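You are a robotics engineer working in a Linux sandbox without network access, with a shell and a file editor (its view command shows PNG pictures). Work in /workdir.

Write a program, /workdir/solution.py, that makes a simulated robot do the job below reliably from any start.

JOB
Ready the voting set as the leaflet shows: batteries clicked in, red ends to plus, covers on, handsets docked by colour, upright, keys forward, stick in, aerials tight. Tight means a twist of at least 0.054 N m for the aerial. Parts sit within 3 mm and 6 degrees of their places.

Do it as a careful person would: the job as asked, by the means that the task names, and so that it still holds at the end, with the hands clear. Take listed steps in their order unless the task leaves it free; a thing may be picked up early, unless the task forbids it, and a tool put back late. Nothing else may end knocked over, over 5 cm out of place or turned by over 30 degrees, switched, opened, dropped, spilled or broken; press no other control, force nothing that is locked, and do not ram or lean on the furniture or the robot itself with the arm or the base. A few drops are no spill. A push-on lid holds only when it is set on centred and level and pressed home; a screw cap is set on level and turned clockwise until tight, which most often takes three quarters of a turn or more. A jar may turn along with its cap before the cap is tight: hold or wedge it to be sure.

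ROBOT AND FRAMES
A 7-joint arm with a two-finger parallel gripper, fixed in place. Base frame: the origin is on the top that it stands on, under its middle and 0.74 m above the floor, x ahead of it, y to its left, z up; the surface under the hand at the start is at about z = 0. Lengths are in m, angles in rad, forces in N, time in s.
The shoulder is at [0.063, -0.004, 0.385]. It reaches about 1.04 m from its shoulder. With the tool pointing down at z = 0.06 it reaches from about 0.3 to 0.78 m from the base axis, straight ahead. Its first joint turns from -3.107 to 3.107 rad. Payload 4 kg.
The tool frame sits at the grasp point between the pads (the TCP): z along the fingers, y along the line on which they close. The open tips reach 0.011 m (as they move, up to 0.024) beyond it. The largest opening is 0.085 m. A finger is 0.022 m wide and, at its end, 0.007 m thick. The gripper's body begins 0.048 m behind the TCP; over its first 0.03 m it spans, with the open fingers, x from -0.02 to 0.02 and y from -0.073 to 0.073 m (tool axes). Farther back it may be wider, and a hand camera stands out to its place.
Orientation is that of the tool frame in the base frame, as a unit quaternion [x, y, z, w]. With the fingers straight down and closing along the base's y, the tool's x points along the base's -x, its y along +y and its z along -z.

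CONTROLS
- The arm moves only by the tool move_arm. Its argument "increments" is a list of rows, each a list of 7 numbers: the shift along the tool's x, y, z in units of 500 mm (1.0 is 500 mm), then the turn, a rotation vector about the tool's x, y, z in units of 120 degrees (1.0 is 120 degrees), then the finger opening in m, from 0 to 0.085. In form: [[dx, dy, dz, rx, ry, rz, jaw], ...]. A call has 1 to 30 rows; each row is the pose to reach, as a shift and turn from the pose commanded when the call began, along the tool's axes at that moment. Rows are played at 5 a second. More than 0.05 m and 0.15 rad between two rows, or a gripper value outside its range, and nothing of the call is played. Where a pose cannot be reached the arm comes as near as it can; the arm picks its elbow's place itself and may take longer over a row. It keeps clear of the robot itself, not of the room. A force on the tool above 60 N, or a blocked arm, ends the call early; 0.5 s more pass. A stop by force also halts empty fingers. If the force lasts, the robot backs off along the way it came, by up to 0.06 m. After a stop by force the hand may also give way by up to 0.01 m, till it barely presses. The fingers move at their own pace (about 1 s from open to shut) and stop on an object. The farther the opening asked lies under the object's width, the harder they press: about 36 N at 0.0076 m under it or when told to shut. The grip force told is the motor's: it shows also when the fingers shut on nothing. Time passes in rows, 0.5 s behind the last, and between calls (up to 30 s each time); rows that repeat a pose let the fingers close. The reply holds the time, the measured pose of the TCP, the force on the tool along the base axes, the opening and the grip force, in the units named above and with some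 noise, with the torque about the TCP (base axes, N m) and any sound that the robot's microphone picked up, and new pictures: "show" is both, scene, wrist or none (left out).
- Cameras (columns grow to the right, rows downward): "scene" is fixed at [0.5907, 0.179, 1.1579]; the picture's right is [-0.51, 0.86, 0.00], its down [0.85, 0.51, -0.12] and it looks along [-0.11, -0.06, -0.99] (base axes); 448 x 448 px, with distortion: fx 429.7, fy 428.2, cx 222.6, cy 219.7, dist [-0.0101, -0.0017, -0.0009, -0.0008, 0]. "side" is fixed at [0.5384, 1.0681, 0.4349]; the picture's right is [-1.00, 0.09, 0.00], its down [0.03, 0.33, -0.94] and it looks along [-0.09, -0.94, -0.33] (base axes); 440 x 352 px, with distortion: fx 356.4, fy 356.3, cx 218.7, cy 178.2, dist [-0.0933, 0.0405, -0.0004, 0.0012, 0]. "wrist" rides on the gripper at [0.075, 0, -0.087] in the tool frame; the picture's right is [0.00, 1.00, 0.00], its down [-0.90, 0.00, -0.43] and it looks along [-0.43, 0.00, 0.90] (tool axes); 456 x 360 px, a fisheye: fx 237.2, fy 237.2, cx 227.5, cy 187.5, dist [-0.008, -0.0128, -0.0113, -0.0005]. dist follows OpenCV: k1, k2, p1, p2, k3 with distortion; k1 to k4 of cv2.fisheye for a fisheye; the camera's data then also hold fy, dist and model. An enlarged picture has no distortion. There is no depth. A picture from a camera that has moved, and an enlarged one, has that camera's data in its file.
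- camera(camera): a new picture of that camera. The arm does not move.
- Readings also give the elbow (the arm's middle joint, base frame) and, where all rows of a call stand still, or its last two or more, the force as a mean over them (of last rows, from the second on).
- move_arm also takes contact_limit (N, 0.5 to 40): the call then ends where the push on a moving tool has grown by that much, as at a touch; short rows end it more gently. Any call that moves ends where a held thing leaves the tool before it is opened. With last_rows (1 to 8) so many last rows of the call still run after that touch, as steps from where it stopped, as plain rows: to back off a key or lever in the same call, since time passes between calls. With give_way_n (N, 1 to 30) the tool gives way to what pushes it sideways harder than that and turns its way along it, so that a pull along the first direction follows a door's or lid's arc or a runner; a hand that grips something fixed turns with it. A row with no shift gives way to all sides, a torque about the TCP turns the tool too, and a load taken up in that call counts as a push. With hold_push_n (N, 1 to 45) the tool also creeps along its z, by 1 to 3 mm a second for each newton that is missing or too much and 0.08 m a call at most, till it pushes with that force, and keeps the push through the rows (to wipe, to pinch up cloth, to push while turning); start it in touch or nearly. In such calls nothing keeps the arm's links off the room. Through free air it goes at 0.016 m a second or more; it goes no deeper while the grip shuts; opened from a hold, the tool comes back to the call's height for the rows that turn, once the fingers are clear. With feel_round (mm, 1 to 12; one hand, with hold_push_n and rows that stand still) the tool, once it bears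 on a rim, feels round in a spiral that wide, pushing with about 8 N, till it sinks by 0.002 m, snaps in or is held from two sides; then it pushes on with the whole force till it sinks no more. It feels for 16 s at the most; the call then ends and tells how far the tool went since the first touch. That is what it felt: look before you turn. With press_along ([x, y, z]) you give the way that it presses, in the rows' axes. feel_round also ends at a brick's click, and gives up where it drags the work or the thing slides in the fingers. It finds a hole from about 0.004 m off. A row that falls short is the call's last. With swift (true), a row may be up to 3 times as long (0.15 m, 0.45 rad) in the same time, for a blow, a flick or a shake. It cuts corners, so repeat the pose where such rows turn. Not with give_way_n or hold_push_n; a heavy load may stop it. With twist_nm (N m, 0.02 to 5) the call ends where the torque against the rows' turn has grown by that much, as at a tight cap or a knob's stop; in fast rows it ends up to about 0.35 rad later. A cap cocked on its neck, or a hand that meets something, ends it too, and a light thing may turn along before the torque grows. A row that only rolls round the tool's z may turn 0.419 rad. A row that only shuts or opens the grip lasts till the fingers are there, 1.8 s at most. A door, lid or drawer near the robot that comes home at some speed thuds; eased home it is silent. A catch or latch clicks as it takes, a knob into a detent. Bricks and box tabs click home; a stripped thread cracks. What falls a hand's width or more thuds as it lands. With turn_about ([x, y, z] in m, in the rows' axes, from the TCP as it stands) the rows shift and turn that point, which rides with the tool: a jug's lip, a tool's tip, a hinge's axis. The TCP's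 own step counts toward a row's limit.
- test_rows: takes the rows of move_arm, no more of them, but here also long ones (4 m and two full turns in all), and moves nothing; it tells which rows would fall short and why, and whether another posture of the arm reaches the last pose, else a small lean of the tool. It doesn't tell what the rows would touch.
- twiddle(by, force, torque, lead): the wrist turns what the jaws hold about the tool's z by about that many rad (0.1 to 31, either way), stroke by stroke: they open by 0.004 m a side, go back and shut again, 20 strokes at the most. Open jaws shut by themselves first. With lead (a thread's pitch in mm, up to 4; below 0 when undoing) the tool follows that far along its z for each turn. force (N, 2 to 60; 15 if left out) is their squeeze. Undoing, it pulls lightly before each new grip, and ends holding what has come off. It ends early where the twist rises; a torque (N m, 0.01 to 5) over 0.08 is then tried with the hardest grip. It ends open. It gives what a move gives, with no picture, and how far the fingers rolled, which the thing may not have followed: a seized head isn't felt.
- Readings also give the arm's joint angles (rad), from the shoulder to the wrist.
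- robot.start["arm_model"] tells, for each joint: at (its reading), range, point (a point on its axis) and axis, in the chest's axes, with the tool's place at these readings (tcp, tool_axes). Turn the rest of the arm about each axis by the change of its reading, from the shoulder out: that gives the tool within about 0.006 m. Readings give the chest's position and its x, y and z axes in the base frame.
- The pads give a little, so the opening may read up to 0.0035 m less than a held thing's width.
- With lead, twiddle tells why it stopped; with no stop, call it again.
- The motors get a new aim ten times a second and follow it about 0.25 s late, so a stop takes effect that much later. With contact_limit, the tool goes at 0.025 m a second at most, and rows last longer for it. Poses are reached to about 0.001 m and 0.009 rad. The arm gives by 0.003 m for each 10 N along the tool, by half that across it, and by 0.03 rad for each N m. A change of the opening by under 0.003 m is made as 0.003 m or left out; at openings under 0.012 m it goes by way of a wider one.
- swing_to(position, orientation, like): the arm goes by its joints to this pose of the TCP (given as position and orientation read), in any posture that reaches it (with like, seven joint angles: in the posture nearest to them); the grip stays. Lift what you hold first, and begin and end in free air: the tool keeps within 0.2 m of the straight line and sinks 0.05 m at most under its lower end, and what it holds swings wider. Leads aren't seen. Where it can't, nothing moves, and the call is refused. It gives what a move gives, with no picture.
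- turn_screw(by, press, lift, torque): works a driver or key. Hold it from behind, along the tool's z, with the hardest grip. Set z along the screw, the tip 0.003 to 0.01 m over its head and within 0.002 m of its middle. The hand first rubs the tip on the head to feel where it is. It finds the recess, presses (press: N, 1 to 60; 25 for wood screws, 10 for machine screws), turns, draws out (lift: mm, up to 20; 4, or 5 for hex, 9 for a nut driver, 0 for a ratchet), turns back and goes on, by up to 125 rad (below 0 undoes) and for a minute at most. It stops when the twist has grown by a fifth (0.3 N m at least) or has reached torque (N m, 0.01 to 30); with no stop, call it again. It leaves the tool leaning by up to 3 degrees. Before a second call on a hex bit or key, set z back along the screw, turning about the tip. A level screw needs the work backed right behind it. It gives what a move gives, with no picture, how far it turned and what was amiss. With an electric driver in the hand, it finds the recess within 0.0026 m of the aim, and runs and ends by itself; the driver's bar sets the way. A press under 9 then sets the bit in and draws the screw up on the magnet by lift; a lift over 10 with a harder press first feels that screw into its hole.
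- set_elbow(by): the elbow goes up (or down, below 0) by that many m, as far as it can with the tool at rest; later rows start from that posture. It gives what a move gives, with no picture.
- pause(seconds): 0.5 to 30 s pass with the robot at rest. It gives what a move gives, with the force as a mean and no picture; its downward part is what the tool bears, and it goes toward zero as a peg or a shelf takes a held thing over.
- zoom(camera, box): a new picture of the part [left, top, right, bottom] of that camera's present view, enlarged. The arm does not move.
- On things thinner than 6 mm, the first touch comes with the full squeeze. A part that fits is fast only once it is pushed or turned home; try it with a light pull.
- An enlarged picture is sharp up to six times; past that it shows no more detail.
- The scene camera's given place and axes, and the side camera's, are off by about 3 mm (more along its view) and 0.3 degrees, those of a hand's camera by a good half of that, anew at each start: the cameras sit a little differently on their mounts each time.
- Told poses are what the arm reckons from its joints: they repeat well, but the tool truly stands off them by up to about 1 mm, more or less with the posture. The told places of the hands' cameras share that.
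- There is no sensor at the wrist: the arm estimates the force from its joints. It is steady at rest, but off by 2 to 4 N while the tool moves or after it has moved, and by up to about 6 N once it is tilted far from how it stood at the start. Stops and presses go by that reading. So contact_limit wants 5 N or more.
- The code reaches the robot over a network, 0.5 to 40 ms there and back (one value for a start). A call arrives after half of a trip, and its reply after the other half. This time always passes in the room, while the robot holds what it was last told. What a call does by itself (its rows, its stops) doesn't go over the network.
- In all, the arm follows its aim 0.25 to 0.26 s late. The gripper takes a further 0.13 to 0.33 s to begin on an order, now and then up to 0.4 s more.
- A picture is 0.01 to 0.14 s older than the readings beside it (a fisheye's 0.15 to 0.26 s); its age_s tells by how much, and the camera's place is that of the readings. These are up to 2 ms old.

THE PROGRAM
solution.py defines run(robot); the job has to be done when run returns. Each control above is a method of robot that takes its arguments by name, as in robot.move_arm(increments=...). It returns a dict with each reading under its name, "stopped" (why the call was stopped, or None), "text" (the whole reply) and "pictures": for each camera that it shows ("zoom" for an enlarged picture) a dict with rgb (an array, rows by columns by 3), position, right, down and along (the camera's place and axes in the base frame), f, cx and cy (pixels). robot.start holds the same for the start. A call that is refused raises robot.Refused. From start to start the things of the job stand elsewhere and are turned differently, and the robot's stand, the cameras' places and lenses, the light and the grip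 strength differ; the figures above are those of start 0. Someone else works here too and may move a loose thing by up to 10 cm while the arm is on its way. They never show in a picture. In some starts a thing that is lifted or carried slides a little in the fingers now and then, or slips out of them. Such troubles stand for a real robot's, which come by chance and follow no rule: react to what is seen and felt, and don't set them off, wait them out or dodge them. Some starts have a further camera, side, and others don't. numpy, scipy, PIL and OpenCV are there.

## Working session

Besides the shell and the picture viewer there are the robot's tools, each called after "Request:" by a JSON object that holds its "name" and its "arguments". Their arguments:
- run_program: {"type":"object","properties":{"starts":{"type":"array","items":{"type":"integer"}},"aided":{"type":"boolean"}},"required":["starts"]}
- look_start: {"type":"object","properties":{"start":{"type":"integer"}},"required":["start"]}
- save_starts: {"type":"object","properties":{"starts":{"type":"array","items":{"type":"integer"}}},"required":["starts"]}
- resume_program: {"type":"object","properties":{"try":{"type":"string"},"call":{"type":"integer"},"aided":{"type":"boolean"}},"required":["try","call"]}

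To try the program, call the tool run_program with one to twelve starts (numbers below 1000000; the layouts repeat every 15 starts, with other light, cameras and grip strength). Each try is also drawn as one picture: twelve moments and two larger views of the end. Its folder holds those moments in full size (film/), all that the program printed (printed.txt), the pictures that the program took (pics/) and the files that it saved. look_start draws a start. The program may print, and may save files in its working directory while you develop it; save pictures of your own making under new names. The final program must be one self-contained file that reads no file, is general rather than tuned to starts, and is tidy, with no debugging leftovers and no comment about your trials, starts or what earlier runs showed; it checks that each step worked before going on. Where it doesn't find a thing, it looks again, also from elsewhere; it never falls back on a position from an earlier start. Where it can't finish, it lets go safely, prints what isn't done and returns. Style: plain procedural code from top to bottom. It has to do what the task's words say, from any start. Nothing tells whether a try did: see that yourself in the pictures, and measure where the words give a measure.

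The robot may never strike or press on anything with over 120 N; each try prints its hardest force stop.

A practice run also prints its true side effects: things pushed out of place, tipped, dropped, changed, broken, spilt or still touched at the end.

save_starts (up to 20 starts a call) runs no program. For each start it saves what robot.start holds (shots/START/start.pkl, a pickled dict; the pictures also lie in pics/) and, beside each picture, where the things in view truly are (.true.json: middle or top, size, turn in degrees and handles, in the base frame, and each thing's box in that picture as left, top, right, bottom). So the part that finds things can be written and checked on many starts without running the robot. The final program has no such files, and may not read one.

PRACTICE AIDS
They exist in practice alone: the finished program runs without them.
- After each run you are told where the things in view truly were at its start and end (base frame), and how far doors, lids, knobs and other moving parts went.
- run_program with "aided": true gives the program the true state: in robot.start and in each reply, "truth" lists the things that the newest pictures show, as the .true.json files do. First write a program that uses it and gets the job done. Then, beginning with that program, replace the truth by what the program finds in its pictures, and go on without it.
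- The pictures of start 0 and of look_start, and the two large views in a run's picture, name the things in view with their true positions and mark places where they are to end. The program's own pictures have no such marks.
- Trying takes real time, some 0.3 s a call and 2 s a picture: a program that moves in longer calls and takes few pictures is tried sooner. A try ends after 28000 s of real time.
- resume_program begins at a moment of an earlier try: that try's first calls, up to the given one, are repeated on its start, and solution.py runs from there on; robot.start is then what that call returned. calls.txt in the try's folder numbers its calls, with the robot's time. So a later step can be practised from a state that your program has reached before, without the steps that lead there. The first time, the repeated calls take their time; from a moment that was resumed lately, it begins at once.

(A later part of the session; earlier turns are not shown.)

```bash
cd /workdir/dev; cat p6_looking.py
```

```text
# ---------------------------------------------------------------- finding things

SURE = {"leaflet": 0.45, "dock": 0.7, "handset": 0.68, "cover": 0.72, "battery": 0.55, "rack": 0.45, "holder": 0.42,
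        "stick": 0.55, "aerial": 0.55}
WIDE_REACHES = (7, 4, 2.5, 2)
CLOSE_REACHES = (20, 12) + WIDE_REACHES


def layers_of(pic, name):
    layers = [(pic, shape_of(name), PAINT.get(world[name]["kind"], world[name]["colour"]))]
    return layers + [(pic, DOCK_MARKS, "bright"), (pic, DOCK_SLOTS, "dark")] if name == "dock" else layers


def robot_shape(q):
    """The outline of the arm in a posture, and of its stand."""
    (tool,), (points,), _ = forward(q[None])
    shape = [(points[[1, 3]], 0.06), (points[[3, 5]], 0.06), (np.array([points[5], apply(tool, -0.1 * Z)]), 0.052)]
    shape += placed(fingers(bot["width"]) + [box(30, 105, -50, 50, -185, -80), box(-70, -30, -20, 20, -130, -80)], tool)
    return shape + [(apply(T, grid((-1, 1), (-1, 1), (-1, 1)) * half), 0.0) for T, half in STAND[:3]]


def scene_picture(raw):
    pic = prepared(raw)
    pic["pose"] = moved(pic["pose"], bot["scene error"])
    hide(pic, robot_shape(bot["joints"]), 2)
    return pic


def hand_picture(raw):
    pic = prepared(raw, bot["gain"], bot["mount error"])
    if raw.get("model") == "fisheye":
        rows, columns = np.indices(pic["seen"].shape)
        pic["seen"] *= np.hypot(columns - pic["cx"], rows - pic["cy"]) < 0.97 * pic["f"]
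    hide(pic, placed(fingers(bot["width"]), bot["tool"]), 4)
    return pic


def wide_view():
    rest()
    return hand_picture(bot["robot"].camera(camera="wrist")["pictures"]["wrist"])


def close_up(points):
    """An enlarged picture of these points from the hand's camera."""
    rest()
    view = dict(bot["robot"].start["pictures"]["wrist"], pose=bot["tool"] @ CAMERA_MOUNT)
    uv = project(view, points)
    middle, half = (uv.min(0) + uv.max(0)) / 2, np.clip(np.ptp(uv, axis=0).max() / 2 + 14, 30, 150)
    size = np.array(view["rgb"].shape[1::-1])
    middle = np.clip(middle, half, size - half)
    frame = [int(v) for v in (*(middle - half), *(middle + half))]
    return hand_picture(bot["robot"].zoom(camera="wrist", box=frame)["pictures"]["zoom"])


def from_above(pics):
    """Joins pictures taken from one point into an evenly lit view of the table from straight above."""
    eye, pitch = pics[0]["pose"][:3, 3], 0.0015
    xs, ys = np.meshgrid(np.arange(-0.3, 1.1, pitch), np.arange(0.8, -0.8, -pitch))
    ground = np.dstack([xs, ys, np.zeros_like(xs)])
    total, cover, seen = 0, 0, 0
    for pic in pics:
        uv = project(pic, ground)
        total = total + sample(pic["rgb"].astype(np.float32), uv)
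        cover = cover + sample(np.ones_like(pic["seen"]), uv)
        seen = seen + sample(pic["seen"], uv)
    rgb = total / np.maximum(cover, 0.01)[..., None]
    view = dict(position=eye, right=X, down=-Y, along=-Z, f=eye[2] / pitch, rgb=rgb,
                cx=(eye[0] + 0.3) / pitch, cy=(0.8 - eye[1]) / pitch)
    gain = white_balance(rgb * (seen > 0.99)[..., None])
    wood = presence(prepared(view, gain), "table") * (seen > 0.99)
    light, weight = (cv2.GaussianBlur(cv2.resize(m, None, fx=0.1, fy=0.1, interpolation=cv2.INTER_AREA), (0, 0), 3)
                     for m in (rgb * np.float32(gain) * wood[..., None], wood))
    light = cv2.resize((light + 0.01 * WOOD) / (weight[..., None] + 0.01), rgb.shape[1::-1])
    pic = prepared(view, gain * WOOD / light)
    pic["seen"] = (seen > 0.99).astype(np.float32)
    pic["table"] = np.zeros_like(pic["seen"])
    wood = cv2.morphologyEx((wood > 0.5).astype(np.uint8), cv2.MORPH_OPEN, disc(4))
    count, labels, stats, _ = cv2.connectedComponentsWithStats(wood)
    if count > 1:
        large = 1 + np.flatnonzero(stats[1:, 4] > 0.1 * stats[1:, 4].max())
        cv2.fillConvexPoly(pic["table"], cv2.convexHull(cv2.findNonZero(np.isin(labels, large).astype(np.uint8))), 1)
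    return pic


def spots_on(pic, mask, step):
    """Points of the table's plane, a step apart, that a mask of the picture covers."""
    spots = grid(np.arange(-0.25, 1.05, step), np.arange(-0.75, 0.75, step), (0,))
    return spots[sample(mask, project(pic, spots)) > 0.5]


def spots_round(T, floor, radius, step):
    span = np.arange(-radius, radius + 1e-6, step)
    return grid(span + T[0, 3], span + T[1, 3], (floor,))


def shade(pic, name):
    """A copy of the picture without what stands in front of a thing or could be taken for it."""
    pic, thing = dict(pic), world[name]
    eye, spread = pic["pose"][:3, 3], np.linspace(-1, 1, 5)
    targets = apply(thing["pose"], grid(spread, spread, (-1, 1)) * HALF[thing["kind"]])
    rays = (eye + np.linspace(0.2, 0.96, 30)[:, None, None] * (targets - eye)).reshape(1, -1, 3)
    for other, near in world.items():
        if other in (name, thing["on"], "leaflet") or near["pose"] is None or near["on"] in names("handset"):
            continue
        if (other == bot["holds"] or near["on"] == name or near["colour"] == thing["colour"] and other != "dock"
                or distance(rays, 0.002, [(near["pose"], HALF[near["kind"]])])[0] < 0):
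            hide(pic, body_of(other), 3)
    return pic


def find_leaflet(pic, spots):
    """The leaflet's pose: roughly from its print, for several ranges of heading, then from the sheet's edges."""
    best, most = None, 1.1
    for heading in np.arange(-180, 180, 45) * DEG:
        rough, score = search(pic, "leaflet", "print", LEVEL, spots, (heading, heading + 45 * DEG))
        for x, y, yaw in grid(range(-4, 5, 2), (0, 1.5, 3), (-5, 0, 5)) if score > SURE["leaflet"] else ():
            start = rough @ flat(0.01 * x, 0.01 * y, 0, yaw * DEG)
            T, share = fit(layers_of(pic, "leaflet"), start, (0.02, 0.02, 0, 0, 0, 0.1), reaches=(16, 10, 6, 3))
            if share + score > most:
                best, most = T, share + score
    return best


def find(pic, name, spots, reaches=(4, 2.5, 2), leniency=1.0):
    """Where, among the spots, the picture shows a thing resting as it last did; None if nowhere."""
    thing = world[name]
    kind = thing["kind"]
    if kind == "leaflet":
        return find_leaflet(pic, spots)
    T, score = search(pic, kind, thing["colour"], attitude(thing["last"]), spots)
    if score < SURE[kind] * leniency:
        return None
    T = fit(layers_of(pic, name)[:1], T, (0.005, 0.005, 0, 0, 0, 0.1), reaches=reaches)[0]
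    twin = pose(turn(Z, np.pi)[:3, :3] @ T[:3, :3], T[:3, 3])
    if thing["last"] is None:
        return max(T, twin, key=lambda D: stripes(pic, D).max(1).sum()) if kind == "dock" else T
    return T if kind == "battery" else min(T, twin, key=lambda option: gap(option, thing["last"])[1])


def stripes(pic, dock):
    """How much of each colour (rows) shows on the stripe before each slot (columns)."""
    points = np.array([apply(dock, grid(np.arange(-18, 19, 6) + x, (-46, -42), (22,)) * MM) for x in SLOTS])
    return np.array([level_of(pic, presence(pic, colour), points)[0] for colour in COLOURS])


def first_sight(pic, name, T):
    """Notes what a thing that is seen for the first time tells: the colours of the slots, the holder's load."""
    world[name]["pose"] = T
    if name == "dock":
        levels = stripes(pic, T)
        order = max(itertools.permutations(range(3)), key=lambda order: levels[range(3), order].sum())
        bot["slots"] = {colour: SLOTS[k] * MM for colour, k in zip(COLOURS, order)}
    if name == "holder":
        for kind, seats in POCKETS.items():
            for load, seat in zip(names(kind), seats):
                put(load, T @ seat, "holder")


def spot(whole, wanted):
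    """Looks for the wanted things in a view from above, first where they were; returns those that it does not show."""
    pic, missing = dict(whole), list(wanted)

    def settle_on(name, T):
        put(name, T)
        missing.remove(name)
        for member in family(name):
            hide(pic, body_of(member))

    for name, thing in world.items():
        if thing["pose"] is not None and not any(name in family(other) for other in wanted):
            hide(pic, body_of(name))
    for name in wanted:
        thing, last, step = world[name], world[name]["last"], search_step(world[name]["kind"])
        if last is not None and not thing["unsure"] and not thing["odd"]:
            T = find(pic, name, spots_round(last, 0, step, step), leniency=0.6)
            if T is not None:
                settle_on(name, last if gap(T, last)[0] < 0.006 and gap(T, last)[1] < 0.15 else T)
    for name in missing:
        forget(name)
    for name in list(missing):
        thing = world[name]
        if thing["last"] is None or thing["kind"] not in RESTS:
            T = find(pic, name, spots_on(pic, pic["table"], search_step(thing["kind"])))
            if T is not None and thing["last"] is None:
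                first_sight(pic, name, T)
        else:
            T = find_fallen(whole, name)
        if T is not None:
            settle_on(name, T)
    return missing


def park(points):
    """Lifts the arm to where it hides the fewest of these points from the scene camera."""
    view = prepared(bot["robot"].start["pictures"]["scene"])
    uv = project(view, points)
    goals = [flat(0.06, 0, 0, a) @ hand_down((0.32, 0, 0.45), 0) for a in np.arange(-120, 61, 15) * DEG]
    q, cost = postures(goals)
    cost += [np.mean(sample(draw(view, robot_shape(posture)), uv)) * 100 for posture in q]
    k = np.argmin(cost + 1.5 * np.abs(q[:, 0] - bot["joints"][0]))
    travel(goals[k], q[k])
    rest()


def scene_view():
    rows, columns = bot["robot"].start["pictures"]["scene"]["rgb"].shape[:2]
    tiles = [[x, y, x + columns // 2 + 4, y + rows // 2 + 4] for x in (0, columns // 2 - 4) for y in (0, rows // 2 - 4)]
    replies = [bot["robot"].zoom(camera="scene", box=tile) for tile in tiles]
    return from_above([scene_picture(reply["pictures"]["zoom"]) for reply in replies])


def scan():
    """Looks for all that stands on its own: with the scene camera and the arm aside, then from the hand."""
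    wanted = [name for name, thing in world.items() if thing["on"] is None and name != bot["holds"]
              and (thing["last"] is not None or thing["kind"] not in ("stick", "aerial"))
              and (name != "leaflet" or thing["pose"] is None)]
    unseen = bot["table"]
    for _ in range(2):
        park(unseen)
        pic = scene_view()
        inner = spots_on(pic, cv2.erode(pic["table"], disc(50)), 0.02)
        bot["table"] = np.unique(np.vstack([bot["table"], inner]), axis=0)
        unseen = np.vstack([bot["table"][:1], spots_on(pic, pic["table"] * (1 - pic["seen"]), 0.02)])
        wanted = spot(pic, wanted)
        if not wanted:
            break
    last = next((world[name]["last"] for name in wanted if world[name]["last"] is not None), bot["tool"])
    views = [flat(0.06, 0, 0, a) @ hand_down((r, 0, 0.26), 0, pitch)
             for a in np.arange(-100, 101, 40) * DEG for r, pitch in ((0.34, 0), (0.66, 25 * DEG))]
    views = [hand_down((*last[:2, 3], 0.24), a * 120 * DEG) for a in range(3)] + views
    for view in sorted(views, key=lambda T: gap(T, last)[0]) if wanted else ():
        (q,), (cost,) = passable([[view, view]], hand_balls(0.085) + [0, 0, 0, 0.03], obstacles())
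        if wanted and cost < np.inf and np.linalg.norm(bot["table"][:, :2] - view[:2, 3], axis=1).min() < 0.1:
            travel(view, q)
            wanted = spot(from_above([wide_view()]), wanted)


def survey():
    """Finds the things and examines those that have fallen; looks again for any that is not where it seemed."""
    for _ in range(3):
        scan()
        doubtful = [name for name, thing in world.items() if thing["unsure"] and thing["pose"] is not None]
        for name in doubtful:
            examine(name)
        if all(world[name]["pose"] is not None for name in doubtful):
            return


def look_around():
    """Checks that the things near the hand are where they were, and follows any that has been moved."""
    wide = wide_view()
    for name, thing in world.items():
        if thing["pose"] is None or thing["on"] or thing["odd"] or name in (bot["holds"], "leaflet"):
            continue
        T, kind = thing["pose"], thing["kind"]
        if distance(bot["tool"][None, None, :3, 3], 0, [(T, HALF[kind])])[0] > 0.2:
            continue
        pic, floor, how, step = shade(wide, name), extent(name)[0], attitude(T), search_step(kind)
        top = grid(np.linspace(-0.8, 0.8, 5), (-0.6, 0, 0.6), (0.5,)) * (np.abs(how[:3, :3]) @ HALF[kind])
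        bare, seen = level_of(pic, presence(pic, "table"), apply(T @ inverse(how), top))
        if seen < 0.25:
            continue
        near, share = fit(layers_of(pic, name)[:1], T, (0.003, 0.003, 0, 0, 0, 0.03), reaches=WIDE_REACHES)
        if share > 0.65 and bare < 0.5 or kind in ("rack", "holder"):
            if share > 0.65 and seen > 0.95:
                put(name, near)
            continue
        found = find(pic, name, spots_round(T, floor, 3 * step, step), WIDE_REACHES)
        if found is None and bare > 0.5:
            found = find(pic, name, spots_round(T, 0, 0.12, step), WIDE_REACHES)
            if found is None:
                lost(name, "is no longer where it was")
        if found is not None and (bare > 0.5 or fit(layers_of(pic, name)[:1], found, [0] * 6, reaches=(2,))[1] > share):
            put(name, found)


def top_mark(pic, name, T):
    """How clearly a handset in this pose shows the marks of its top: keys, cover seams, red ends or plus signs."""
    def levels(colour, xs, ys, z):
        points = np.array([apply(T, grid((x,), ys, (z,)) * MM) for x in xs])
        found, seen = level_of(pic, likeness(pic, colour), points)
        return found if seen.min() > 0.3 else found * np.nan

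    filled = [world[other]["seat"][1, 3] / MM for other in family(name) if world[other]["kind"] == "battery"]
    squareness = facing(pic, T)
    if -0.5 < squareness < 0.7:
        return np.nan
    if squareness < 0:
        return sum(levels("dark", xs, (-19, 19), -11.5).max() for xs in ((-30, -29), (54, 55)))
    if model_of(name) == "handset":
        return sum(levels("dark", x + np.arange(-1, 1.1, 0.2), range(-20, 21, 2), 11.5).max() for x in (-30.2, 36.2))
    if filled:
        return levels("red", (21, 23), [y + side for y in filled for side in (-2, 0, 2)], 6.5).max()
    if squareness < 0.83:
        return np.nan
    xs = np.arange(11.3, 17.4, 0.4)
    arms = [(0, (-11.4, -6.4, 6.4, 11.4)), (-2.6, (-8.9, 8.9)), (2.6, (-8.9, 8.9))]
    return np.min([levels("pale", xs + x, ys, -6.5) for x, ys in arms], 0).max()


def close_reaches(pic, T):
    return np.geomspace(np.clip(0.003 * pic["f"] / gap(pic["pose"], T)[0], 12, 35), 2, 7)


def on_bay(pic, name, T):
    """A handset's pose refined on the dark floor and the print of its empty cells, where they show."""
    eye, pic = apply(inverse(T), pic["pose"][:3, 3]) / MM, dict(pic)
    batteries = [other for other in family(name) if world[other]["kind"] == "battery"]
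    if model_of(name) != "open handset" or len(batteries) == 2 or eye[2] < 0.6 * np.linalg.norm(eye):
        return T
    for other in batteries:
        hide(pic, placed(SHAPES["battery"], T @ world[other]["seat"]), 6)
    rim = eye[:2] + (np.array([(-23, -17), (29, 17)]) - eye[:2]) * (eye[2] + 6.5) / (eye[2] - 4)
    (x0, y0), (x1, y1) = np.clip(rim, (-22, -16), (28, 16))
    layers = [(pic, [box(x0, x1, y0, y1, -6.5, -6.5)], "dark"), (pic, CELL_PRINT, "bright")]
    fitted, share = fit(layers, T, (0.002, 0.0005, 0, 0, 0, 0.005), T, close_reaches(pic, T))
    return fitted if share > 0.5 else T


def on_stud(pic, T, near):
    """The dock's pose T, or its last one, shifted onto the stud near a point; T itself if no stud shows there."""
    dock = world["dock"]["pose"] if T is None else T
    for stud, pin in zip(STUDS, STUD_PINS):
        if np.linalg.norm((apply(dock, stud) - near)[:2]) < 0.02:
            slack = (0.003, 0.003, 0, 0, 0, 0)
            fitted, share = fit([(pic, [pin], "brass")], dock, slack, reaches=close_reaches(pic, dock))
            return fitted if share > 0.4 else T
    return T


def right_way_round(pic, name, T):
    """A handset's pose, turned end for end if its marks say so."""
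    thing, twin = world[name], T @ turn(Z, np.pi)
    lead = top_mark(pic, name, T) - top_mark(pic, name, twin)
    needed = 0.3 if thing["top known"] else 0.15 if model_of(name) == "open handset" else 0.05
    thing["top known"] |= abs(lead) > needed
    return fit(layers_of(pic, name), twin, (0.002, 0.002, 0.0003, 0, 0, 0.02))[0] if lead < -needed else T


def best_fit(pic, name, slack, steps=(0, -4, 4)):
    """The best of the fits to a picture, begun so many mm beside a thing's pose; None if none is good."""
    best, needed = None, 0.35
    for v in sorted(grid(steps, steps, (0,)) * MM, key=np.linalg.norm):
        start = moved(world[name]["pose"], v)
        T, share = fit(layers_of(pic, name), start, slack, reaches=close_reaches(pic, start))
        if share > needed:
            best, needed = T, share + 0.06
        needed = max(needed, 0.55)
        if needed > 0.9:
            break
    return best


def locate(name, near=None):
    """Measures a resting thing, or the part of it near a point, in an enlarged picture."""
    thing = world[name]
    if thing["pose"] is None:
        trouble(f"the {name} has not been found")
    T, half = thing["pose"], HALF[thing["kind"]]
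    points = apply(T, grid((-1, 1), (-1, 1), (-1, 1)) * (half + 0.003))
    if near is not None:
        points = apply(T, np.clip(apply(inverse(T), near) + grid((-0.07, 0.07), (-0.07, 0.07), (0,)), -half, half))
    pic = shade(close_up(points), name)
    if name == "stick" and thing["on"] is None:
        thing["pose"] = plug_end([pic], T, 0, 0.45)
    lean = 0.02 * (thing["kind"] == "aerial" and stands(name))
    T = best_fit(pic, name, (0.004, 0.004, 0.0006, lean, lean, 0.05))
    if name == "dock":
        T = on_stud(pic, T, near)
    if T is None:
        lost(name, "does not show clearly")
    if thing["kind"] == "handset":
        T = on_bay(pic, name, right_way_round(pic, name, T))
    if thing["kind"] == "cover" and abs(facing(pic, T)) > 0.55:
        T = outside_out(pic, T)
    put(name, T, thing["on"])


def regard():
    """Measures how the held thing sits between the pads, in which it can slide and pivot; tells whether it shows.

    The stick is too small to tell its distance by, so it is taken to have slid down rather than sideways.
    An aerial's nut hardly shows against the dock, so only a good fit counts for it.
    """
    name, tool = bot["holds"], bot["tool"]
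    pic = shade(close_up(np.vstack([part for part, _ in body_of(name)])), name)
    layers, reaches = layers_of(pic, name), close_reaches(pic, world[name]["pose"])
    T, best = fit(layers, world[name]["pose"], (0.001, 0.0003, 0.002, 0.004, 0.02, 0.004), tool, reaches)
    for x, z, pitch in sorted(grid((0, -4, 4, -9, 9), (0, 5), (0, -12, 12)), key=np.linalg.norm):
        if best < (0.5 if pitch else 0.85):
            start = tool @ shift(x * MM, 0, z * MM + 0.015) @ turn(Y, pitch * DEG) @ shift(z=-0.015) @ bot["held"]
            other, share = fit(layers, start, (0.004, 0.0003, 0.002, 0.004, 0.12, 0.004), tool, reaches)
            if share > max(0.7, best + 0.12):
                T, best = other, share
    if name == "stick":
        sight, sideways = world[name]["pose"][:3, 3] - pic["pose"][:3, 3], np.array([1, 1, 0.06])
        T = moved(T, -sight * ((T - world[name]["pose"])[:3, 3] * sideways @ sight) / (sight * sideways @ sight))
    if best > (0.52 if world[name]["kind"] == "aerial" else 0.3):
        bot["held"] = inverse(tool) @ T
        put(name, T)
    return best > 0.3


def calibrate():
    """Over bare table, takes the hand camera's colour cast and, from the finger pads, its true seat."""
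    spots = free_spots("stick")
    if not spots:
        trouble("there is no free place on the table")
    travel(hand_down(spots[0] + 0.15 * Z, np.arctan2(spots[0][1], spots[0][0] - 0.06)))
    set_jaw(0.085)
    bot["gain"] = white_balance(wide_view()["rgb"])
    pads, eye = [pad(bot["width"], 1), pad(bot["width"], -1)], CAMERA_MOUNT[:3, 3]
    pic = close_up(apply(bot["tool"], np.vstack([points for points, _ in pads])))
    pic.update(pose=CAMERA_MOUNT, seen=np.ones_like(pic["seen"]))
    hide(pic, finger_backs(bot["width"]), 4)
    T, share = fit([(pic, placed(pads, shift(*-eye)), "dark")], shift(*eye), [0.003] * 3 + [0.005] * 3,
                   reaches=CLOSE_REACHES)
    if share > 0.4:
        bot["mount error"] = inverse(CAMERA_MOUNT) @ inverse(T @ shift(*-eye)) @ CAMERA_MOUNT


def align_scene():
    """Takes the scene camera's error from where the hand's camera finds the dock."""
    before = world["dock"]["pose"]
    views = [before @ hand_down((0, 0, 0.25), a * 90 * DEG, 15 * DEG) for a in range(4)]
    q, cost = passable([[view, view] for view in views], hand_balls(0.085) + [0, 0, 0, 0.01], obstacles())
    for k in np.argsort(cost)[:np.sum(cost < np.inf)]:
        travel(views[k], q[k])
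        T = best_fit(wide_view(), "dock", (0.01, 0.01, 0, 0, 0, 0.03), (0, -8, 8))
        if T is not None and gap(T, before)[0] < 0.025:
            bot["scene error"] = T[:3, 3] - before[:3, 3]
            for name, thing in world.items():
                if thing["on"] is None and thing["pose"] is not None:
                    put(name, moved(thing["pose"], bot["scene error"]))
            return
```

```bash
cd /workdir/dev; cat p8_job.py
```

```text
# ---------------------------------------------------------------- the job

def straight(grasp):
    return grasp["pitch"] == 0 and grasp["offset"] == 0


def need(*wanted):
    for name in wanted:
        if world[name]["pose"] is None:
            trouble(f"the {name} has not been found")


def cells(handset, sides=(-1, 1)):
    """The poses of a handset's empty cells; the red end points to the plus mark, at the top."""
    filled = [world[name]["seat"][1, 3] for name in family(handset) if world[name]["kind"] == "battery"]
    return [(world[handset]["pose"] @ shift(0.003, side * 0.009, 0), 0) for side in sides
            if not any(side * y > 0 for y in filled)]


def over(handset):
    """The handiest pose of the hand above a handset's bay, its posture and its cost."""
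    paths = [[world[handset]["pose"] @ hand_down((0.003, 0, z), a) for z in (0.085, 0.025)] for a in (0, np.pi)]
    q, cost = passable(paths, hand_balls(0.066), obstacles(family(handset)))
    k = np.argmin(cost + 0.05 * np.abs(q - bot["joints"]).max(1))
    return paths[k][0], q[k], cost[k]


def look_into(handset):
    hover, q, cost = over(handset)
    if cost == np.inf:
        trouble(f"the hand cannot get over the {handset}")
    set_jaw(min(bot["jaw"], 0.066))
    travel(hover, q)
    look_around()
    locate(handset)


def lay_ready(handset):
    """Sees that a handset lies on its keys where batteries and cover can be set in from above."""
    need(handset)
    if world[handset]["pose"][2, 2] < 0.9 or over(handset)[2] > 0.8:
        move_aside(handset, [LEVEL])
    if not world[handset]["top known"]:
        look_into(handset)


def click_battery(name, handset, cell):
    """Presses home a battery that lies loose in a cell."""
    snaps = bot["snaps"]
    put(name, moved(cell, 0.004 * Z))
    press_home(cell[:3, 3] + 0.0114 * Z, 0.004)
    if bot["snaps"] == snaps:
        world[name]["balked"] += 1
        lost(name, "did not click in")
    put(name, cell, handset)
    world[name].update(home=True, odd=False)


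def fit_battery(handset, count):
    """Clicks a battery into a handset, unless it holds that many already."""
    if len(set(family(handset)) & set(names("battery"))) >= count:
        return
    lay_ready(handset)
    loose = [name for name in names("battery") if not world[name]["home"] and world[name]["pose"] is not None]
    if not loose:
        trouble("no further battery has been found")
    loose.sort(key=lambda name: gap(world[name]["pose"], world[handset]["pose"])[0])

    def goals():
        return [(moved(cell, 0.008 * Z), cost) for cell, cost in cells(handset)]

    def suits(grasp):
        return straight(grasp) and grasp["width"] < 0.02

    if not any(take_for(name, suits, goals, handset) for name in loose):
        name = next((name for name in loose if open_grasps(name, grasps(name), obstacles([name]))), loose[0])
        fetch(name, LEVEL, suits, goals, handset)
    goal = line_up(goals, handset)
    if not world[handset]["top known"]:
        trouble(f"the plus marks in the {handset} do not show")
    pushed = tuck_in(goal, -goal[:3, 0])
    press(bot["tool"][2, 3] - 0.003, 2)
    put(handset, pushed @ world[handset]["pose"])
    click_battery(let_go(0.0016), handset, moved(pushed @ goal, -0.008 * Z))


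def fit_cover(colour):
    """Sets a cover on the handset of its colour and presses it home."""
    name, handset = f"{colour} cover", f"{colour} handset"
    if world[name]["home"]:
        return
    lay_ready(handset)
    need(name)

    def goals():
        return [(world[handset]["pose"] @ flat(0.003, 0, 0.0135, a), 0) for a in (0, np.pi)]

    def suits(grasp):
        return straight(grasp) and grasp["width"] < 0.06

    fetch(name, LEVEL, suits, goals, handset)
    goal = line_up(goals, handset)
    snaps = bot["snaps"]
    pushed = tuck_in(goal, goal[:3, 0] * np.sign(goal[:3, 0] @ bot["tool"][:3, 0]))
    press(bot["tool"][2, 3] - 0.007, 4)
    put(handset, pushed @ world[handset]["pose"])
    let_go()
    press_home(apply(pushed, goal[:3, 3]), 0.002)
    if bot["snaps"] == snaps:
        lost(name, "did not click on")
    put(name, moved(pushed @ goal, -0.0072 * Z), handset)
    world[name]["home"] = True


def draw_dock_near():
    """Slides the dock a little, by the wall of its middle slot, if a stud is too far for the upright hand."""
    def reach(dock):
        return np.linalg.norm(apply(dock, STUDS)[:, :2] - bot["points"][1, :2], axis=1).max()

    need("dock", *names("handset"))
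    if reach(world["dock"]["pose"]) < 0.716 or len(family("dock")) > 1:
        return
    steps = np.arange(-36, 37, 4) * MM
    moves = grid(steps, steps, np.arange(-12, 13, 4) * DEG)
    moves = sorted(moves, key=lambda move: np.linalg.norm(move * (1, 1, 0.12)))
    moves = [flat(x, y, 0, a) for x, y, a in moves if np.hypot(x, y) < 0.037]
    grips = [hand_down((0, -0.0442, 0.008 + tip_reach(0.0316)), a) for a in (0, np.pi)]
    dock = world["dock"]["pose"]
    moves = [move for move in moves if reach(dock @ move) < 0.71]
    boxes = obstacles(["dock"])
    move = next((move for move in moves if room(dock @ move, thing_balls("dock"), boxes)[0] > 0.006), None)
    if move is None:
        move_aside(min(names("handset"), key=lambda name: gap(world[name]["pose"], dock)[0]), [UPRIGHT])
        trouble("there was no room to draw the dock nearer")
    paths = [[dock @ shift(z=0.07) @ grip, dock @ grip, dock @ move @ grip] for grip in grips]
    q, cost = passable(paths, hand_balls(0.044), boxes)
    if cost.min() == np.inf:
        trouble("the hand cannot get at the dock")
    grip = grips[cost.argmin()]
    set_jaw(0.044)
    travel(paths[cost.argmin()][0], q[cost.argmin()])
    look_around()
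    locate("dock", dock[:3, 3])
    dock = world["dock"]["pose"]
    glide(dock @ shift(z=0.05) @ grip)
    if not approach(dock @ grip):
        trouble("the hand met something at the dock")
    set_jaw(0.028)
    glide(dock @ move @ grip, stride=0.003, contact_limit=20)
    put("dock", levelled(pose(bot["tool"][:3, :3], (*bot["tool"][:2, 3], (dock @ grip)[2, 3])) @ inverse(grip)))
    set_jaw(0.044)
    nudge(0.07 * Z, stride=0.015)
    locate("dock", dock[:3, 3])


def slot(colour):
    """The pose of a docked handset: upright, with its keys toward the stripe."""
    return world["dock"]["pose"] @ flat(bot["slots"][colour], -0.0161, 0.0605, -90 * DEG) @ UPRIGHT


def dock_handset(colour):
    """Stands a handset in the slot of its colour."""
    name = f"{colour} handset"
    if world[name]["home"]:
        return
    need(name, "dock")
    if not world[name]["top known"]:
        lay_ready(name)

    def goals():
        return [(moved(slot(colour), 0.018 * Z), 0)]

    def suits(grasp):
        return straight(grasp) and grasp["width"] > 0.04

    fetch(name, UPRIGHT, suits, goals)
    if not world[name]["top known"]:
        trouble(f"the top of the {name} cannot be told from its foot")
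    enter(goals, 0.006)
    level = (slot(colour) @ inverse(bot["held"]))[2, 3]
    if press(level - 0.004, 10, 0.002) > level + 0.009:
        nudge(0.03 * Z, stride=0.005)
        trouble(f"the {name} sticks in its slot")
    let_go(0.005)
    put(name, slot(colour), "dock")
    world[name]["home"] = True
    nudge(0.055 * Z, stride=0.015)


def plug_stick():
    """Pushes the receiver stick into its port till it clicks."""
    name = "stick"
    if world[name]["home"]:
        return
    need(name, "dock")

    def goals():
        return [(world["dock"]["pose"] @ flat(0.04, 0.04, 0.0415, a), 0) for a in (0, np.pi)]

    def suits(grasp):
        return 0.015 < grasp["width"] < 0.02

    fetch(name, LEVEL, suits, goals)
    snaps = bot["snaps"]
    goal = enter(goals, 0.0035, 11)
    press(bot["tool"][2, 3] - 0.008, 20, 0.002)
    let_go(0.005)
    put(name, goal, "dock")
    if bot["snaps"] == snaps:
        press_home(goal[:3, 3] + 0.0225 * Z, 0.005)
    else:
        nudge(0.05 * Z, stride=0.015)
    if bot["snaps"] == snaps:
        lost(name, "did not click in")
    put(name, moved(goal, -0.0058 * Z), "dock")
    world[name]["home"] = True


def twiddle(by, torque):
    """Turns the aerial between the fingers; returns how far they rolled and why they stopped."""
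    reply = note(bot["robot"].twiddle(by=by, force=25, torque=torque, lead=float(np.sign(by))))
    bot["jaw"] = bot["width"]
    return abs(float(reply["text"].split("fingers rolled:")[1].split()[0])), reply["stopped"] or ""


def screw_aerial(stud):
    """Screws an aerial onto a stud until the twist rises twice running."""
    if any(world[name]["home"] and world[name]["seat"][:2, 3] @ stud[:2] > 0 for name in names("aerial")):
        return
    need("dock")
    loose = [name for name in names("aerial") if not world[name]["home"] and world[name]["pose"] is not None]
    if not loose:
        trouble("no further aerial has been found")
    name = min(loose, key=lambda name: np.linalg.norm(world[name]["pose"][:2, 3]))

    def goals():
        return [(world["dock"]["pose"] @ flat(*stud + 0.0515 * Z, a * DEG), 0) for a in range(0, 360, 45)]

    fetch(name, LEVEL, straight, goals)
    regard()
    goal = enter(goals, 0.003)
    level = (goal @ inverse(bot["held"]))[2, 3]
    if press(level - 0.006, 3) < level - 0.0045:
        nudge(0.03 * Z, stride=0.01)
        trouble(f"the {name} misses its stud")
    bot["holds"] = None
    turned, stops, why = 0.0, 0, ""
    while stops < 2 and turned < 40 and "nothing" not in why:
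        rolled, why = twiddle(15, 0.1 if stops else 0.08)
        turned += rolled + 0.2
        stops = 0 if "twist" not in why else 1 + stops * (rolled < 0.5)
    if stops < 2 or turned < 15:
        if "nothing" not in why:
            twiddle(-min(turned + 3, 31), 0.3)
        set_jaw(0.002)
        bot["holds"] = name
        nudge(0.03 * Z, stride=0.005, contact_limit=10)
        trouble(f"the {name} does not screw on")
    set_jaw(0.024)
    put(name, moved(goal, -0.0045 * Z), "dock")
    world[name]["home"] = True
    nudge(0.055 * Z, stride=0.015)


def put_right():
    """Clicks in or leaves what has fallen into its place, and sets down on the table what else lies awry."""
    for name in sorted((name for name in world if world[name]["odd"] and world[name]["pose"] is not None),
                       key=lambda name: -extent(name)[1]):
        thing = world[name]
        for handset in names("handset") if thing["kind"] == "battery" and thing["balked"] < 2 else ():
            for k, (cell, _) in enumerate(cells(handset) if world[handset]["pose"] is not None else ()):
                off = inverse(cell) @ thing["pose"]
                if np.linalg.norm(off[:3, 3] - 0.004 * Z) < 0.005 and off[0, 0] > 0.98 and thing["odd"]:
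                    look_into(handset)
                    click_battery(name, handset, cells(handset)[k][0])
        if model_of(name) == "handset" and thing["top known"] and world["dock"]["pose"] is not None:
            if np.all(np.less(gap(thing["pose"], slot(thing["colour"])), (0.004, 0.15))):
                put(name, slot(thing["colour"]), "dock")
                thing.update(home=True, odd=False)
        if thing["odd"]:
            move_aside(name)


def get_ready():
    if not bot["calibrated"]:
        need("dock", "leaflet")
        calibrate()
        align_scene()
        bot["calibrated"] = True


def work():
    """Goes through the steps; after trouble it frees the hand, looks again and takes up what is not done."""
    steps = [("finding the things", get_ready)]
    steps += [(f"batteries in the {colour} handset", fit_battery, f"{colour} handset", count)
              for colour in COLOURS for count in (1, 2)]
    steps += [(f"the {colour} cover", fit_cover, colour) for colour in COLOURS]
    steps += [("bringing the dock within reach", draw_dock_near)]
    steps += [(f"docking the {colour} handset", dock_handset, colour) for colour in COLOURS]
    steps += [("the stick", plug_stick), ("the left aerial", screw_aerial, STUDS[0]),
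              ("the right aerial", screw_aerial, STUDS[1])]
    left, setbacks = steps, []
    while left and setbacks.count(len(left)) < 12:
        try:
            free_hand()
            survey()
            put_right()
            for k, (_, step, *arguments) in enumerate(steps):
                left = steps[k:] if len(steps) - k < len(left) else left
                step(*arguments)
            left = []
        except Exception as why:
            print(f"{left[0][0]}: {why}")
            setbacks.append(len(left))
    return [step[0] for step in left]


def finish():
    """Leaves the hand empty and clear of the things."""
    try:
        free_hand()
        park(bot["table"])
    except Exception as why:
        print(f"clearing the hand: {why}")
        if bot["holds"]:
            nudge(-bot["tool"][2, 3] * Z, stride=0.005, contact_limit=6)
            let_go()
            back_off()


def run(robot):
    world.clear()
    bot.clear()
    bot.update({"robot": robot, "holds": None, "snaps": 0, "misses": [], "bumps": [], "jaw": 0.085,
                "gain": np.ones(3), "mount error": LEVEL, "scene error": np.zeros(3), "calibrated": False})
    note(robot.start)
    read_arm_model(robot.start)
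    add("leaflet", "leaflet", "print")
    add("dock", "dock", "dark")
    for kind, colour in itertools.product(("handset", "cover"), COLOURS):
        add(f"{colour} {kind}", kind, colour)
    for number in range(1, 7):
        add(f"battery {number}", "battery", "yellow")
    for name in ("rack", "holder", "stick", "aerial 1", "aerial 2"):
        add(name, name.split()[0], PAINT[name.split()[0]])
    first = from_above([scene_picture(robot.start["pictures"]["scene"])])
    bot["table"] = spots_on(first, cv2.erode(first["table"], disc(50)), 0.02)
    nudge(max(0.45 - bot["tool"][2, 3], 0) * Z)
    left = work()
    finish()
    print("Not done: " + "; ".join(dict.fromkeys(left)) if left else "The voting set is ready.")
```

```bash
cd /workdir/dev; cat p6b_fallen.py; sed -n 1,70p p5_plans.py
```

```text
# ---------------------------------------------------------------- finding what has fallen

def relief(skip):
    """A map of the heights of the things that have been found, a millimetre to the pixel."""
    heights = np.zeros((1600, 1400), np.float32)
    for name, thing in world.items():
        if thing["pose"] is None or name == "leaflet" or name in skip:
            continue
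        parts = sorted(body_of(name), key=lambda part: part[0][:, 2].max())
        if thing["pose"][2, 2] > 0.9:
            parts += placed(HOLLOWS.get(model_of(name), []), thing["pose"])
        layer = np.zeros_like(heights)
        for points, r in parts:
            rim = np.vstack([points[:, :2] + r * d for d in grid((-1, 1), (-1, 1), (0,))[:, :2] * 0.7])
            cv2.fillConvexPoly(layer, cv2.convexHull(np.round(rim / MM + (300, 800)).astype(np.int32)),
                               float(points[:, 2].max() + r))
        heights = np.maximum(heights, cv2.erode(layer, disc(2)) if name == "dock" else layer)
    return heights


def under(heights, points):
    """The heights of a relief under these points."""
    columns = np.clip(points[..., 0] / MM + 300.5, 0, 1399).astype(int)
    return heights[np.clip(points[..., 1] / MM + 800.5, 0, 1599).astype(int), columns]


def skin(name, dice, count=1200):
    """Points strewn over a thing's surface, their normals, and for each colour how much each point should show it."""
    kind, colour = world[name]["kind"], world[name]["colour"]
    triangles, normals = [], []
    for points, r in SHAPES[kind] + [PLUG] * (kind == "stick"):
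        hull = ConvexHull(points + r * np.sign(points - points.mean(0)) * 0.7)
        triangles.append(hull.points[hull.simplices])
        normals.append(hull.equations[:, :3])
    triangles, normals = np.vstack(triangles), np.vstack(normals)
    areas = np.linalg.norm(np.cross(*(triangles[:, 1:] - triangles[:, :1]).transpose(1, 0, 2)), axis=1)
    k = dice.choice(len(areas), count, p=areas / areas.sum())
    points = np.einsum("ni,nij->nj", dice.dirichlet((1, 1, 1), count), triangles[k])
    x, y, z = points.T / MM
    paint = {colour: np.ones(count)}
    if kind == "battery":
        paint = {"yellow": 1.0 * (x < 13), "red": 1.0 * (x >= 13)}
    elif kind == "stick":
        paint[colour][z < -12] = 0
    elif kind == "handset":
        inlay = (z < -10.5) & (np.abs(x - 12.5) < 42) & (np.abs(y) < 20)
        if model_of(name) == "open handset":
            inlay |= (z > 10.5) & (np.abs(x - 3) < 27) & (np.abs(y) < 17)
            points[(z > 2) & (np.abs(x - 3) < 33), 2] = 0.002
        paint = {colour: np.where(inlay, -0.35, 1), "table": -0.45 * inlay}
    return points, normals[k], paint


def look_alikes(pic, colour):
    """A map of where known things may show this colour."""
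    known = np.zeros(pic["seen"].shape, np.uint8)
    for name, thing in world.items():
        if thing["pose"] is None:
            continue
        alike = thing["colour"] in (colour, "print", {"red": "yellow", "orange": "tan"}.get(colour))
        rounding = 0.012 * (name == "leaflet")
        mask = draw(pic, [(points, r + rounding) for points, r in body_of(name) if alike], 2)
        if thing["kind"] == "handset" and apply(inverse(thing["pose"]), pic["pose"][:3, 3])[2] < 0:
            mask |= draw(pic, placed([KEYS], thing["pose"]), 2)
        elif model_of(name) == "open handset" and colour in COLOURS:
            mask &= 1 - draw(pic, placed(CELLS, thing["pose"]))
        elif name == "dock":
            mask &= 1 - draw(pic, placed(DOCK_TOP, thing["pose"]))
            mask |= draw(pic, placed(DOCK_MARKS + DOCK_SLOTS, thing["pose"]), 2)
        known |= mask
    return known.astype(np.float32)


def evidence(pic, colour):
    """A map: 1 where a picture shows a colour that no known thing accounts for, -1 where it does not show it."""
    shown = 2 * presence(pic, colour) - 1
    if colour == "blue":
        shown = np.maximum(shown, 1.5 * within(likeness(pic, colour), 0.28, 9, 0.08) * (pic["hsv"][..., 2] > 80) - 1)
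    if colour == "dark" and world["dock"]["pose"] is not None:
        value = pic["hsv"][..., 2]
        top = draw(pic, placed(DOCK_TOP, world["dock"]["pose"])) * presence(pic, colour) * pic["seen"] > 0.9
        if top.any():
            shown[top] = 2 * within(value[top] / np.median(value[top]), -9, 0.72, 0.2) - 1
    return np.minimum(shown, 1 - look_alikes(pic, colour)) * pic["seen"]


def suit(views, heights, model, R, xy):
    """Lets a thing, turned by R, sink onto the relief at xy.

    Returns its height, how much of it the views bear out, and how much of it they should show.
    """
    points, normals, paint = model
    P = points @ R.transpose(0, 2, 1) + np.pad(xy, ((0, 0), (0, 1)))[:, None]
    z = (under(heights, P) - P[..., 2]).max(1)
    P[..., 2] += z[:, None]
    support, area = 0, 0
    for pic, maps in views:
        toward = pic["pose"][:3, 3] - P
        depth = np.linalg.norm(toward, axis=2)
        toward /= depth[..., None]
        squareness = np.sum(normals @ R.transpose(0, 2, 1) * toward, 2)
        weight = np.maximum(squareness, 0) * (np.median(depth[:, 0]) / depth) ** 2
        for step in (0.005, 0.015, 0.04, 0.08):
            on_ray = P + step * toward
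            weight *= under(heights, on_ray) < on_ray[..., 2] + 0.003
        uv = project(pic, P)
        support += sum(np.mean(sample(maps[colour], uv) * weight * share, 1) for colour, share in paint.items())
        area += np.mean(weight, 1)
    return z, 4 * support / len(views), 4 * area / len(views)


def open_ground(spots):
    """Which of the spots lie on the table, and neither in the robot's foot nor under the leaflet."""
    free = (np.linalg.norm(spots[:, :2], axis=1) > 0.13) & (inland(spots) > -0.06)
    if world["leaflet"]["pose"] is not None:
        x, y, _ = apply(inverse(world["leaflet"]["pose"]), spots).T
        free &= y < np.where(np.abs(x) < 0.22, 0.02, 0.18)
    return free


def fallen_pose(pics, name, spots):
    """The pose, near one of the spots and resting on whatever is there, that suits the pictures; None if none does."""
    forget(name)
    last = world[name]["last"]
    higher = [other for other, thing in world.items() if thing["pose"] is not None and (thing["odd"] or thing["unsure"])
              and thing["pose"][2, 3] > last[2, 3] + 0.006]
    pics = [dict(pic) for pic in pics]
    for pic, other in itertools.product(pics, higher):
        hide(pic, body_of(other), 1)
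    half, dice, heights = HALF[world[name]["kind"]], np.random.default_rng(0), relief(higher)
    points, normals, paint = skin(name, dice)
    sharp = [{colour: evidence(pic, colour) for colour in paint} for pic in pics]
    spots = spots[open_ground(spots)]
    spots = spots + np.outer(under(heights, spots) + 0.008, Z)
    cloud = spots[:, None] + grid((-1, 0, 1), (-1, 0, 1), (0,)) * 0.4 * np.median(half)
    hint = sum(np.maximum(sample(maps[world[name]["colour"]], project(pic, cloud)), 0).mean(1)
               for pic, maps in zip(pics, sharp)) ** 3
    if np.sum(hint) < 0.01:
        return None
    xy = spots[dice.choice(len(spots), 4000, p=hint / hint.sum()), :2]
    R = (Rotation.from_rotvec(np.outer(dice.uniform(0, 2 * np.pi, 4000), Z)).as_matrix()
         @ np.array(FACES)[dice.integers(6, size=4000), :3, :3])
    flips = np.array([turn(axis, np.pi)[:3, :3] for axis in (X, Y, Z)])
    brood = 1
    for spread, kept in zip(np.geomspace(0.008, 0.0004, 28), np.geomspace(200, 6, 28).astype(int)):
        count = min(len(points), 60 + 100000 // len(R))
        views = [(pic, {colour: cv2.GaussianBlur(m, (0, 0), min(8, 0.3 + 0.3 * spread * pic["f"] / pic["pose"][2, 3]))
                        for colour, m in maps.items()}) for pic, maps in zip(pics, sharp)]
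        model = points[:count], normals[:count], {colour: share[:count] for colour, share in paint.items()}
        z, support, area = suit(views, heights, model, R, xy)
        aloft = z - half[np.abs(R[:, 2]).argmax(1)] - under(heights, xy)
        score = support - 4 * np.maximum(aloft, 0) - 0.3 * np.linalg.norm(xy - last[:2, 3], axis=1)
        score += 0.005 * np.sum(R * last[:3, :3], (1, 2)) + open_ground(np.pad(xy, ((0, 0), (0, 1))))
        best = score.reshape(-1, brood).argmax(1) + np.arange(0, len(R), brood)
        best = best[np.argsort(-score[best])[:kept]]
        T, sure = pose(R[best[0]], (*xy[best[0]], z[best[0]])), support[best[0]] > 0.06 + 0.3 * area[best[0]]
        brood = 10
        R, xy = np.repeat(R[best], brood, 0), np.repeat(xy[best], brood, 0)
        R[1::brood] = [levelled(pose(option))[:3, :3] for option in R[1::brood]]
        R[2::brood] = R[2::brood] @ flips[dice.integers(3, size=kept)]
        strays = dice.normal(0, spread, (len(R), 5)) * (np.arange(len(R)) % brood > 2)[:, None]
        strays[:, 2:4] *= dice.integers(2, size=(len(R), 1))
        R, xy = Rotation.from_rotvec(strays[:, 2:] / half.max()).as_matrix() @ R, xy + 0.7 * strays[:, :2]
    return T if sure else None


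def find_fallen(pic, name):
    """Where a view from above shows a thing lying anyhow, searching outward from its last place; None if nowhere."""
    thing, pic = world[name], dict(pic)
    hide(pic, [part for blank in thing["blanks"] for part in placed(shape_of(name), blank)], 4)
    spots = spots_on(pic, pic["table"] * pic["seen"], 0.005)
    for radius in (0.3, np.inf):
        T = fallen_pose([pic], name, spots[np.linalg.norm(spots[:, :2] - thing["last"][:2, 3], axis=1) < radius])
        if T is not None:
            thing["unsure"] = True
            return T
    thing["blanks"].clear()
    return None


def examine(name):
    """Measures a thing that may lie anyhow, and what it lies on, in pictures from two sides."""
    thing = world[name]
    before, half = thing["pose"], HALF[thing["kind"]]
    centre = before[:3, 3]
    options = grid(range(0, 360, 45), (0, -20, 25, 50), (0, 0.07))
    views = np.array([hand_down(centre, a * DEG, pitch * DEG) @ shift(z=-0.06 - half.max() - back)
                      for a, pitch, back in options])
    sights = (views @ CAMERA_MOUNT)[:, :3, 3] - centre
    q, cost = passable([[view, view] for view in views], hand_balls(0.085) + [0, 0, 0, 0.012], obstacles())
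    cost += np.abs(options) @ (0, 0.01, 6)
    cost += 2 * (distance(centre + sights[:, None] * np.linspace(0.08, 0.8, 20)[:, None], 0, obstacles([name])) < 0)
    sights /= np.linalg.norm(sights, axis=1, keepdims=True)
    cost -= 2 * np.abs(sights @ before[:3, 2]) * (thing["kind"] == "handset")
    pics = []
    while len(pics) < 2 and cost.min() < np.inf:
        k = np.argmin(cost + 0.1 * np.abs(q - bot["joints"]).max(1))
        if clear_way(bot["joints"], q[k]) is None:
            cost[k] = np.inf
            continue
        travel(views[k], q[k])
        set_jaw(0.085)
        pics.append(close_up(centre + grid((-1, 1), (-1, 1), (-0.3, 0.3)) * (half.max() + 0.03)))
        cost += 12 * np.maximum(sights @ sights[k] - 0.75, 0)
    for other, near in world.items():
        if near["pose"] is not None and not (near["on"] or near["odd"] or near["unsure"] or other == "leaflet"):
            if distance(centre[None, None], half.max(), [(near["pose"], HALF[near["kind"]])])[0] < 0.01:
                for pic in pics:
                    T = best_fit(shade(pic, other), other, (0.003, 0.003, 0, 0, 0, 0.03))
                    put(other, near["pose"] if T is None else T)
    T = fallen_pose(pics, name, spots_round(before, 0, 0.035, 0.005))
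    if T is None:
        thing["blanks"].append(before)
    else:
        T = unrolled(thing["kind"], sharpened(pics, name, T))
        if thing["kind"] == "handset":
            T = min(T, T @ turn(Z, np.pi), key=lambda option: gap(option, thing["trusted"])[1])
            thing["top known"] &= T[2, 0] > 0.9 and thing["trusted"][2, 0] > 0.4
        rest_height = np.abs(levelled(T)[2, :3]) @ half
        lean = 0.3 if room(T, thing_balls(thing["kind"]), obstacles(family(name)))[0] > 0.008 else 0.14
        thing.update(unsure=False, odd=gap(T, levelled(T))[1] > lean or T[2, 3] > rest_height + 0.0035)
        put(name, T if thing["odd"] else pose(levelled(T)[:3, :3], (*T[:2, 3], rest_height)))
        for seat in POCKETS.get(thing["kind"], ()) if world["holder"]["pose"] is not None else ():
            home = world["holder"]["pose"] @ seat
            if np.linalg.norm((T - home)[:2, 3]) < 0.005 and abs(T[2, 2]) > 0.97:
                put(name, flat(*T[:2, 3], home[2, 3], yaw_of(T)), "holder")
                thing["odd"] = False


def sharpened(pics, name, T):
    """A rough pose fitted to the edges in the pictures, and turned over as a cover's hollow or a stick's plug says."""
    thing = world[name]
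    pics = [dict(pic, seen=pic["seen"] * (1 - look_alikes(pic, thing["colour"]))) for pic in pics]
    if name == "stick":
        return plug_end(pics, levelled(T) if gap(T, levelled(T))[1] < 0.35 else T, 0.1)
    fitted, share = fit([layer for pic in pics for layer in layers_of(pic, name)], T, [0.003] * 3 + [0.1] * 3,
                        reaches=(14, 10, 7, 5, 4, 3, 2))
    T = fitted if share > 0.55 else T
    if thing["kind"] == "cover":
        return outside_out(max(pics, key=lambda pic: abs(facing(pic, T))), T)
    return T @ turn(X, np.pi) if thing["kind"] == "aerial" and T[2, 2] < -0.75 else T


def facing(pic, T):
    """How squarely the camera looks onto a thing's z side (1) or the opposite one (-1)."""
    return unit(apply(inverse(T), pic["pose"][:3, 3]))[2]


def outside_out(pic, T):
    """A cover's pose, turned over if the side in view is not the one expected: its hollow has a shaded rim."""
    side = np.sign(facing(pic, T))
    rings = np.array([apply(T, rectangle(x, y, side * 0.0055)) for x, y in ((0.028, 0.02), (0.01, 0.008))])
    rim, middle = np.median(sample(likeness(pic, "bright"), project(pic, rings)), 1)
    return T @ turn(X, np.pi) if (rim - middle < -0.05) == (side > 0) else T


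def plug_mark(pic, T):
    """How much of the outline of a stick's plug lies on edges, less how much does not, as far as it is in sight."""
    spots, normal, _ = outline(pic, [PLUG], T)
    points, sight = apply(T, spots), pic["pose"][:3, 3] - T[:3, 3]
    rays = points[:, None] + np.linspace(0, 0.05, 26)[:, None] * unit(sight)
    free = distance(rays, 0.0005, [(T @ shift(z=0.00565), (0.00945, 0.00475, 0.01735))]) > 0
    steps = np.arange(-4, 5) * 0.0003 * pic["f"] / np.linalg.norm(sight)
    line = project(pic, points)[:, None] + steps[:, None] * normal[:, None]
    rgb = sample(np.log(pic["image"] + 10), line)
    contrast = np.linalg.norm(rgb[:, 2:] - rgb[:, :-2], axis=2).max(1)
    return np.sum((np.minimum(contrast / 0.08, 2) - 1) * free * sample(pic["seen"], line[:, 4])) / max(len(free), 1)


def plug_end(pics, T, lean, lead=0.0):
    """A stick's pose fitted to the pictures, and turned end for end if they bear that out better by this lead."""
    twin, sight = T @ shift(z=0.0113) @ turn(X, np.pi), sum(unit(pic["pose"][:3, 3] - T[:3, 3]) for pic in pics)
    if abs(T[2, 2]) > 0.75:
        twin = moved(twin, sight * (T - twin)[2, 3] / sight[2])
    layers = [(pic, SHAPES["stick"] + [PLUG], "white") for pic in pics]
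    options = [fit(layers, start, (0.003, 0.003, 0.001, lean, lean, 0.1), reaches=close_reaches(pics[0], T))
               for start in (T, twin)]
    own, other = (share + np.mean([plug_mark(pic, option) for pic in pics]) for option, share in options)
    return options[int(other > own + lead)][0]


def unrolled(kind, T):
    """The pose with a lying battery or aerial rolled so that its y axis is level."""
    k = np.argmax(HALF[kind])
    if kind not in ("battery", "aerial") or abs(T[2, k]) > 0.75:
        return T
    axis, across = T[:3, k], unit(np.cross(Z, T[:3, k]))
    axes = [axis, across, np.cross(axis, across)] if k == 0 else [np.cross(across, axis), across, axis]
    return pose(np.array(axes).T, T[:3, 3])


# ---------------------------------------------------------------- keeping track

def add(name, kind, colour=None):
    """Enters a thing. It is "home" once fitted, "unsure" till it is looked for, "odd" if not flat on the table."""
    world[name] = {"kind": kind, "colour": colour, "pose": None, "last": None, "on": None, "home": False,
                   "unsure": False, "odd": False, "top known": False, "balked": 0, "blanks": [], "drawn from": []}


def put(name, T, on=None):
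    """Records where a thing is and what carries it; what it carries itself goes along."""
    world[name].update(pose=T, last=T, on=on, seat=inverse(world[on]["pose"]) @ T if on else None)
    if not world[name]["unsure"]:
        world[name]["trusted"] = T
    for other, thing in world.items():
        if thing["on"] == name:
            put(other, T @ thing["seat"], name)


def forget(name):
    for member in family(name):
        world[member]["pose"] = None


def family(name):
    return [name] + [member for other in world if name and world[other]["on"] == name for member in family(other)]


def names(kind):
    return [name for name, thing in world.items() if thing["kind"] == kind]


def model_of(name):
    thing = world[name]
    is_open = thing["kind"] == "handset" and not world[f"{thing['colour']} cover"]["home"]
    return "open handset" if is_open else thing["kind"]


def shape_of(name):
    return SHAPES[model_of(name)]


def body_of(name):
    return placed(shape_of(name), world[name]["pose"])


def extent(name):
    """The heights of a thing's lowest and highest point."""
    T = world[name]["pose"]
    half = np.abs(T[2, :3]) @ HALF[world[name]["kind"]]
    return T[2, 3] - half, T[2, 3] + half


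def stands(name):
    return abs(world[name]["pose"][2, np.argmax(HALF[world[name]["kind"]])]) > 0.9


# ---------------------------------------------------------------- choosing grasps and places

RISE = 0.06
GRIP_DEPTHS = {"handset": (0.025, 0.014), "cover": (0.02,), "stick": (0.022, 0.015), "aerial": (0.028,),
               "battery": (0.02,)}


def grasps(name):
    """Ways to take a thing as it rests, the plainest first: the tool's pose, the thing's pose in it, the width."""
    T, kind = levelled(world[name]["pose"]), world[name]["kind"]
    tilt = world[name]["pose"] @ inverse(T)
    half, up = HALF[kind], np.argmax(np.abs(T[2, :3]))
```

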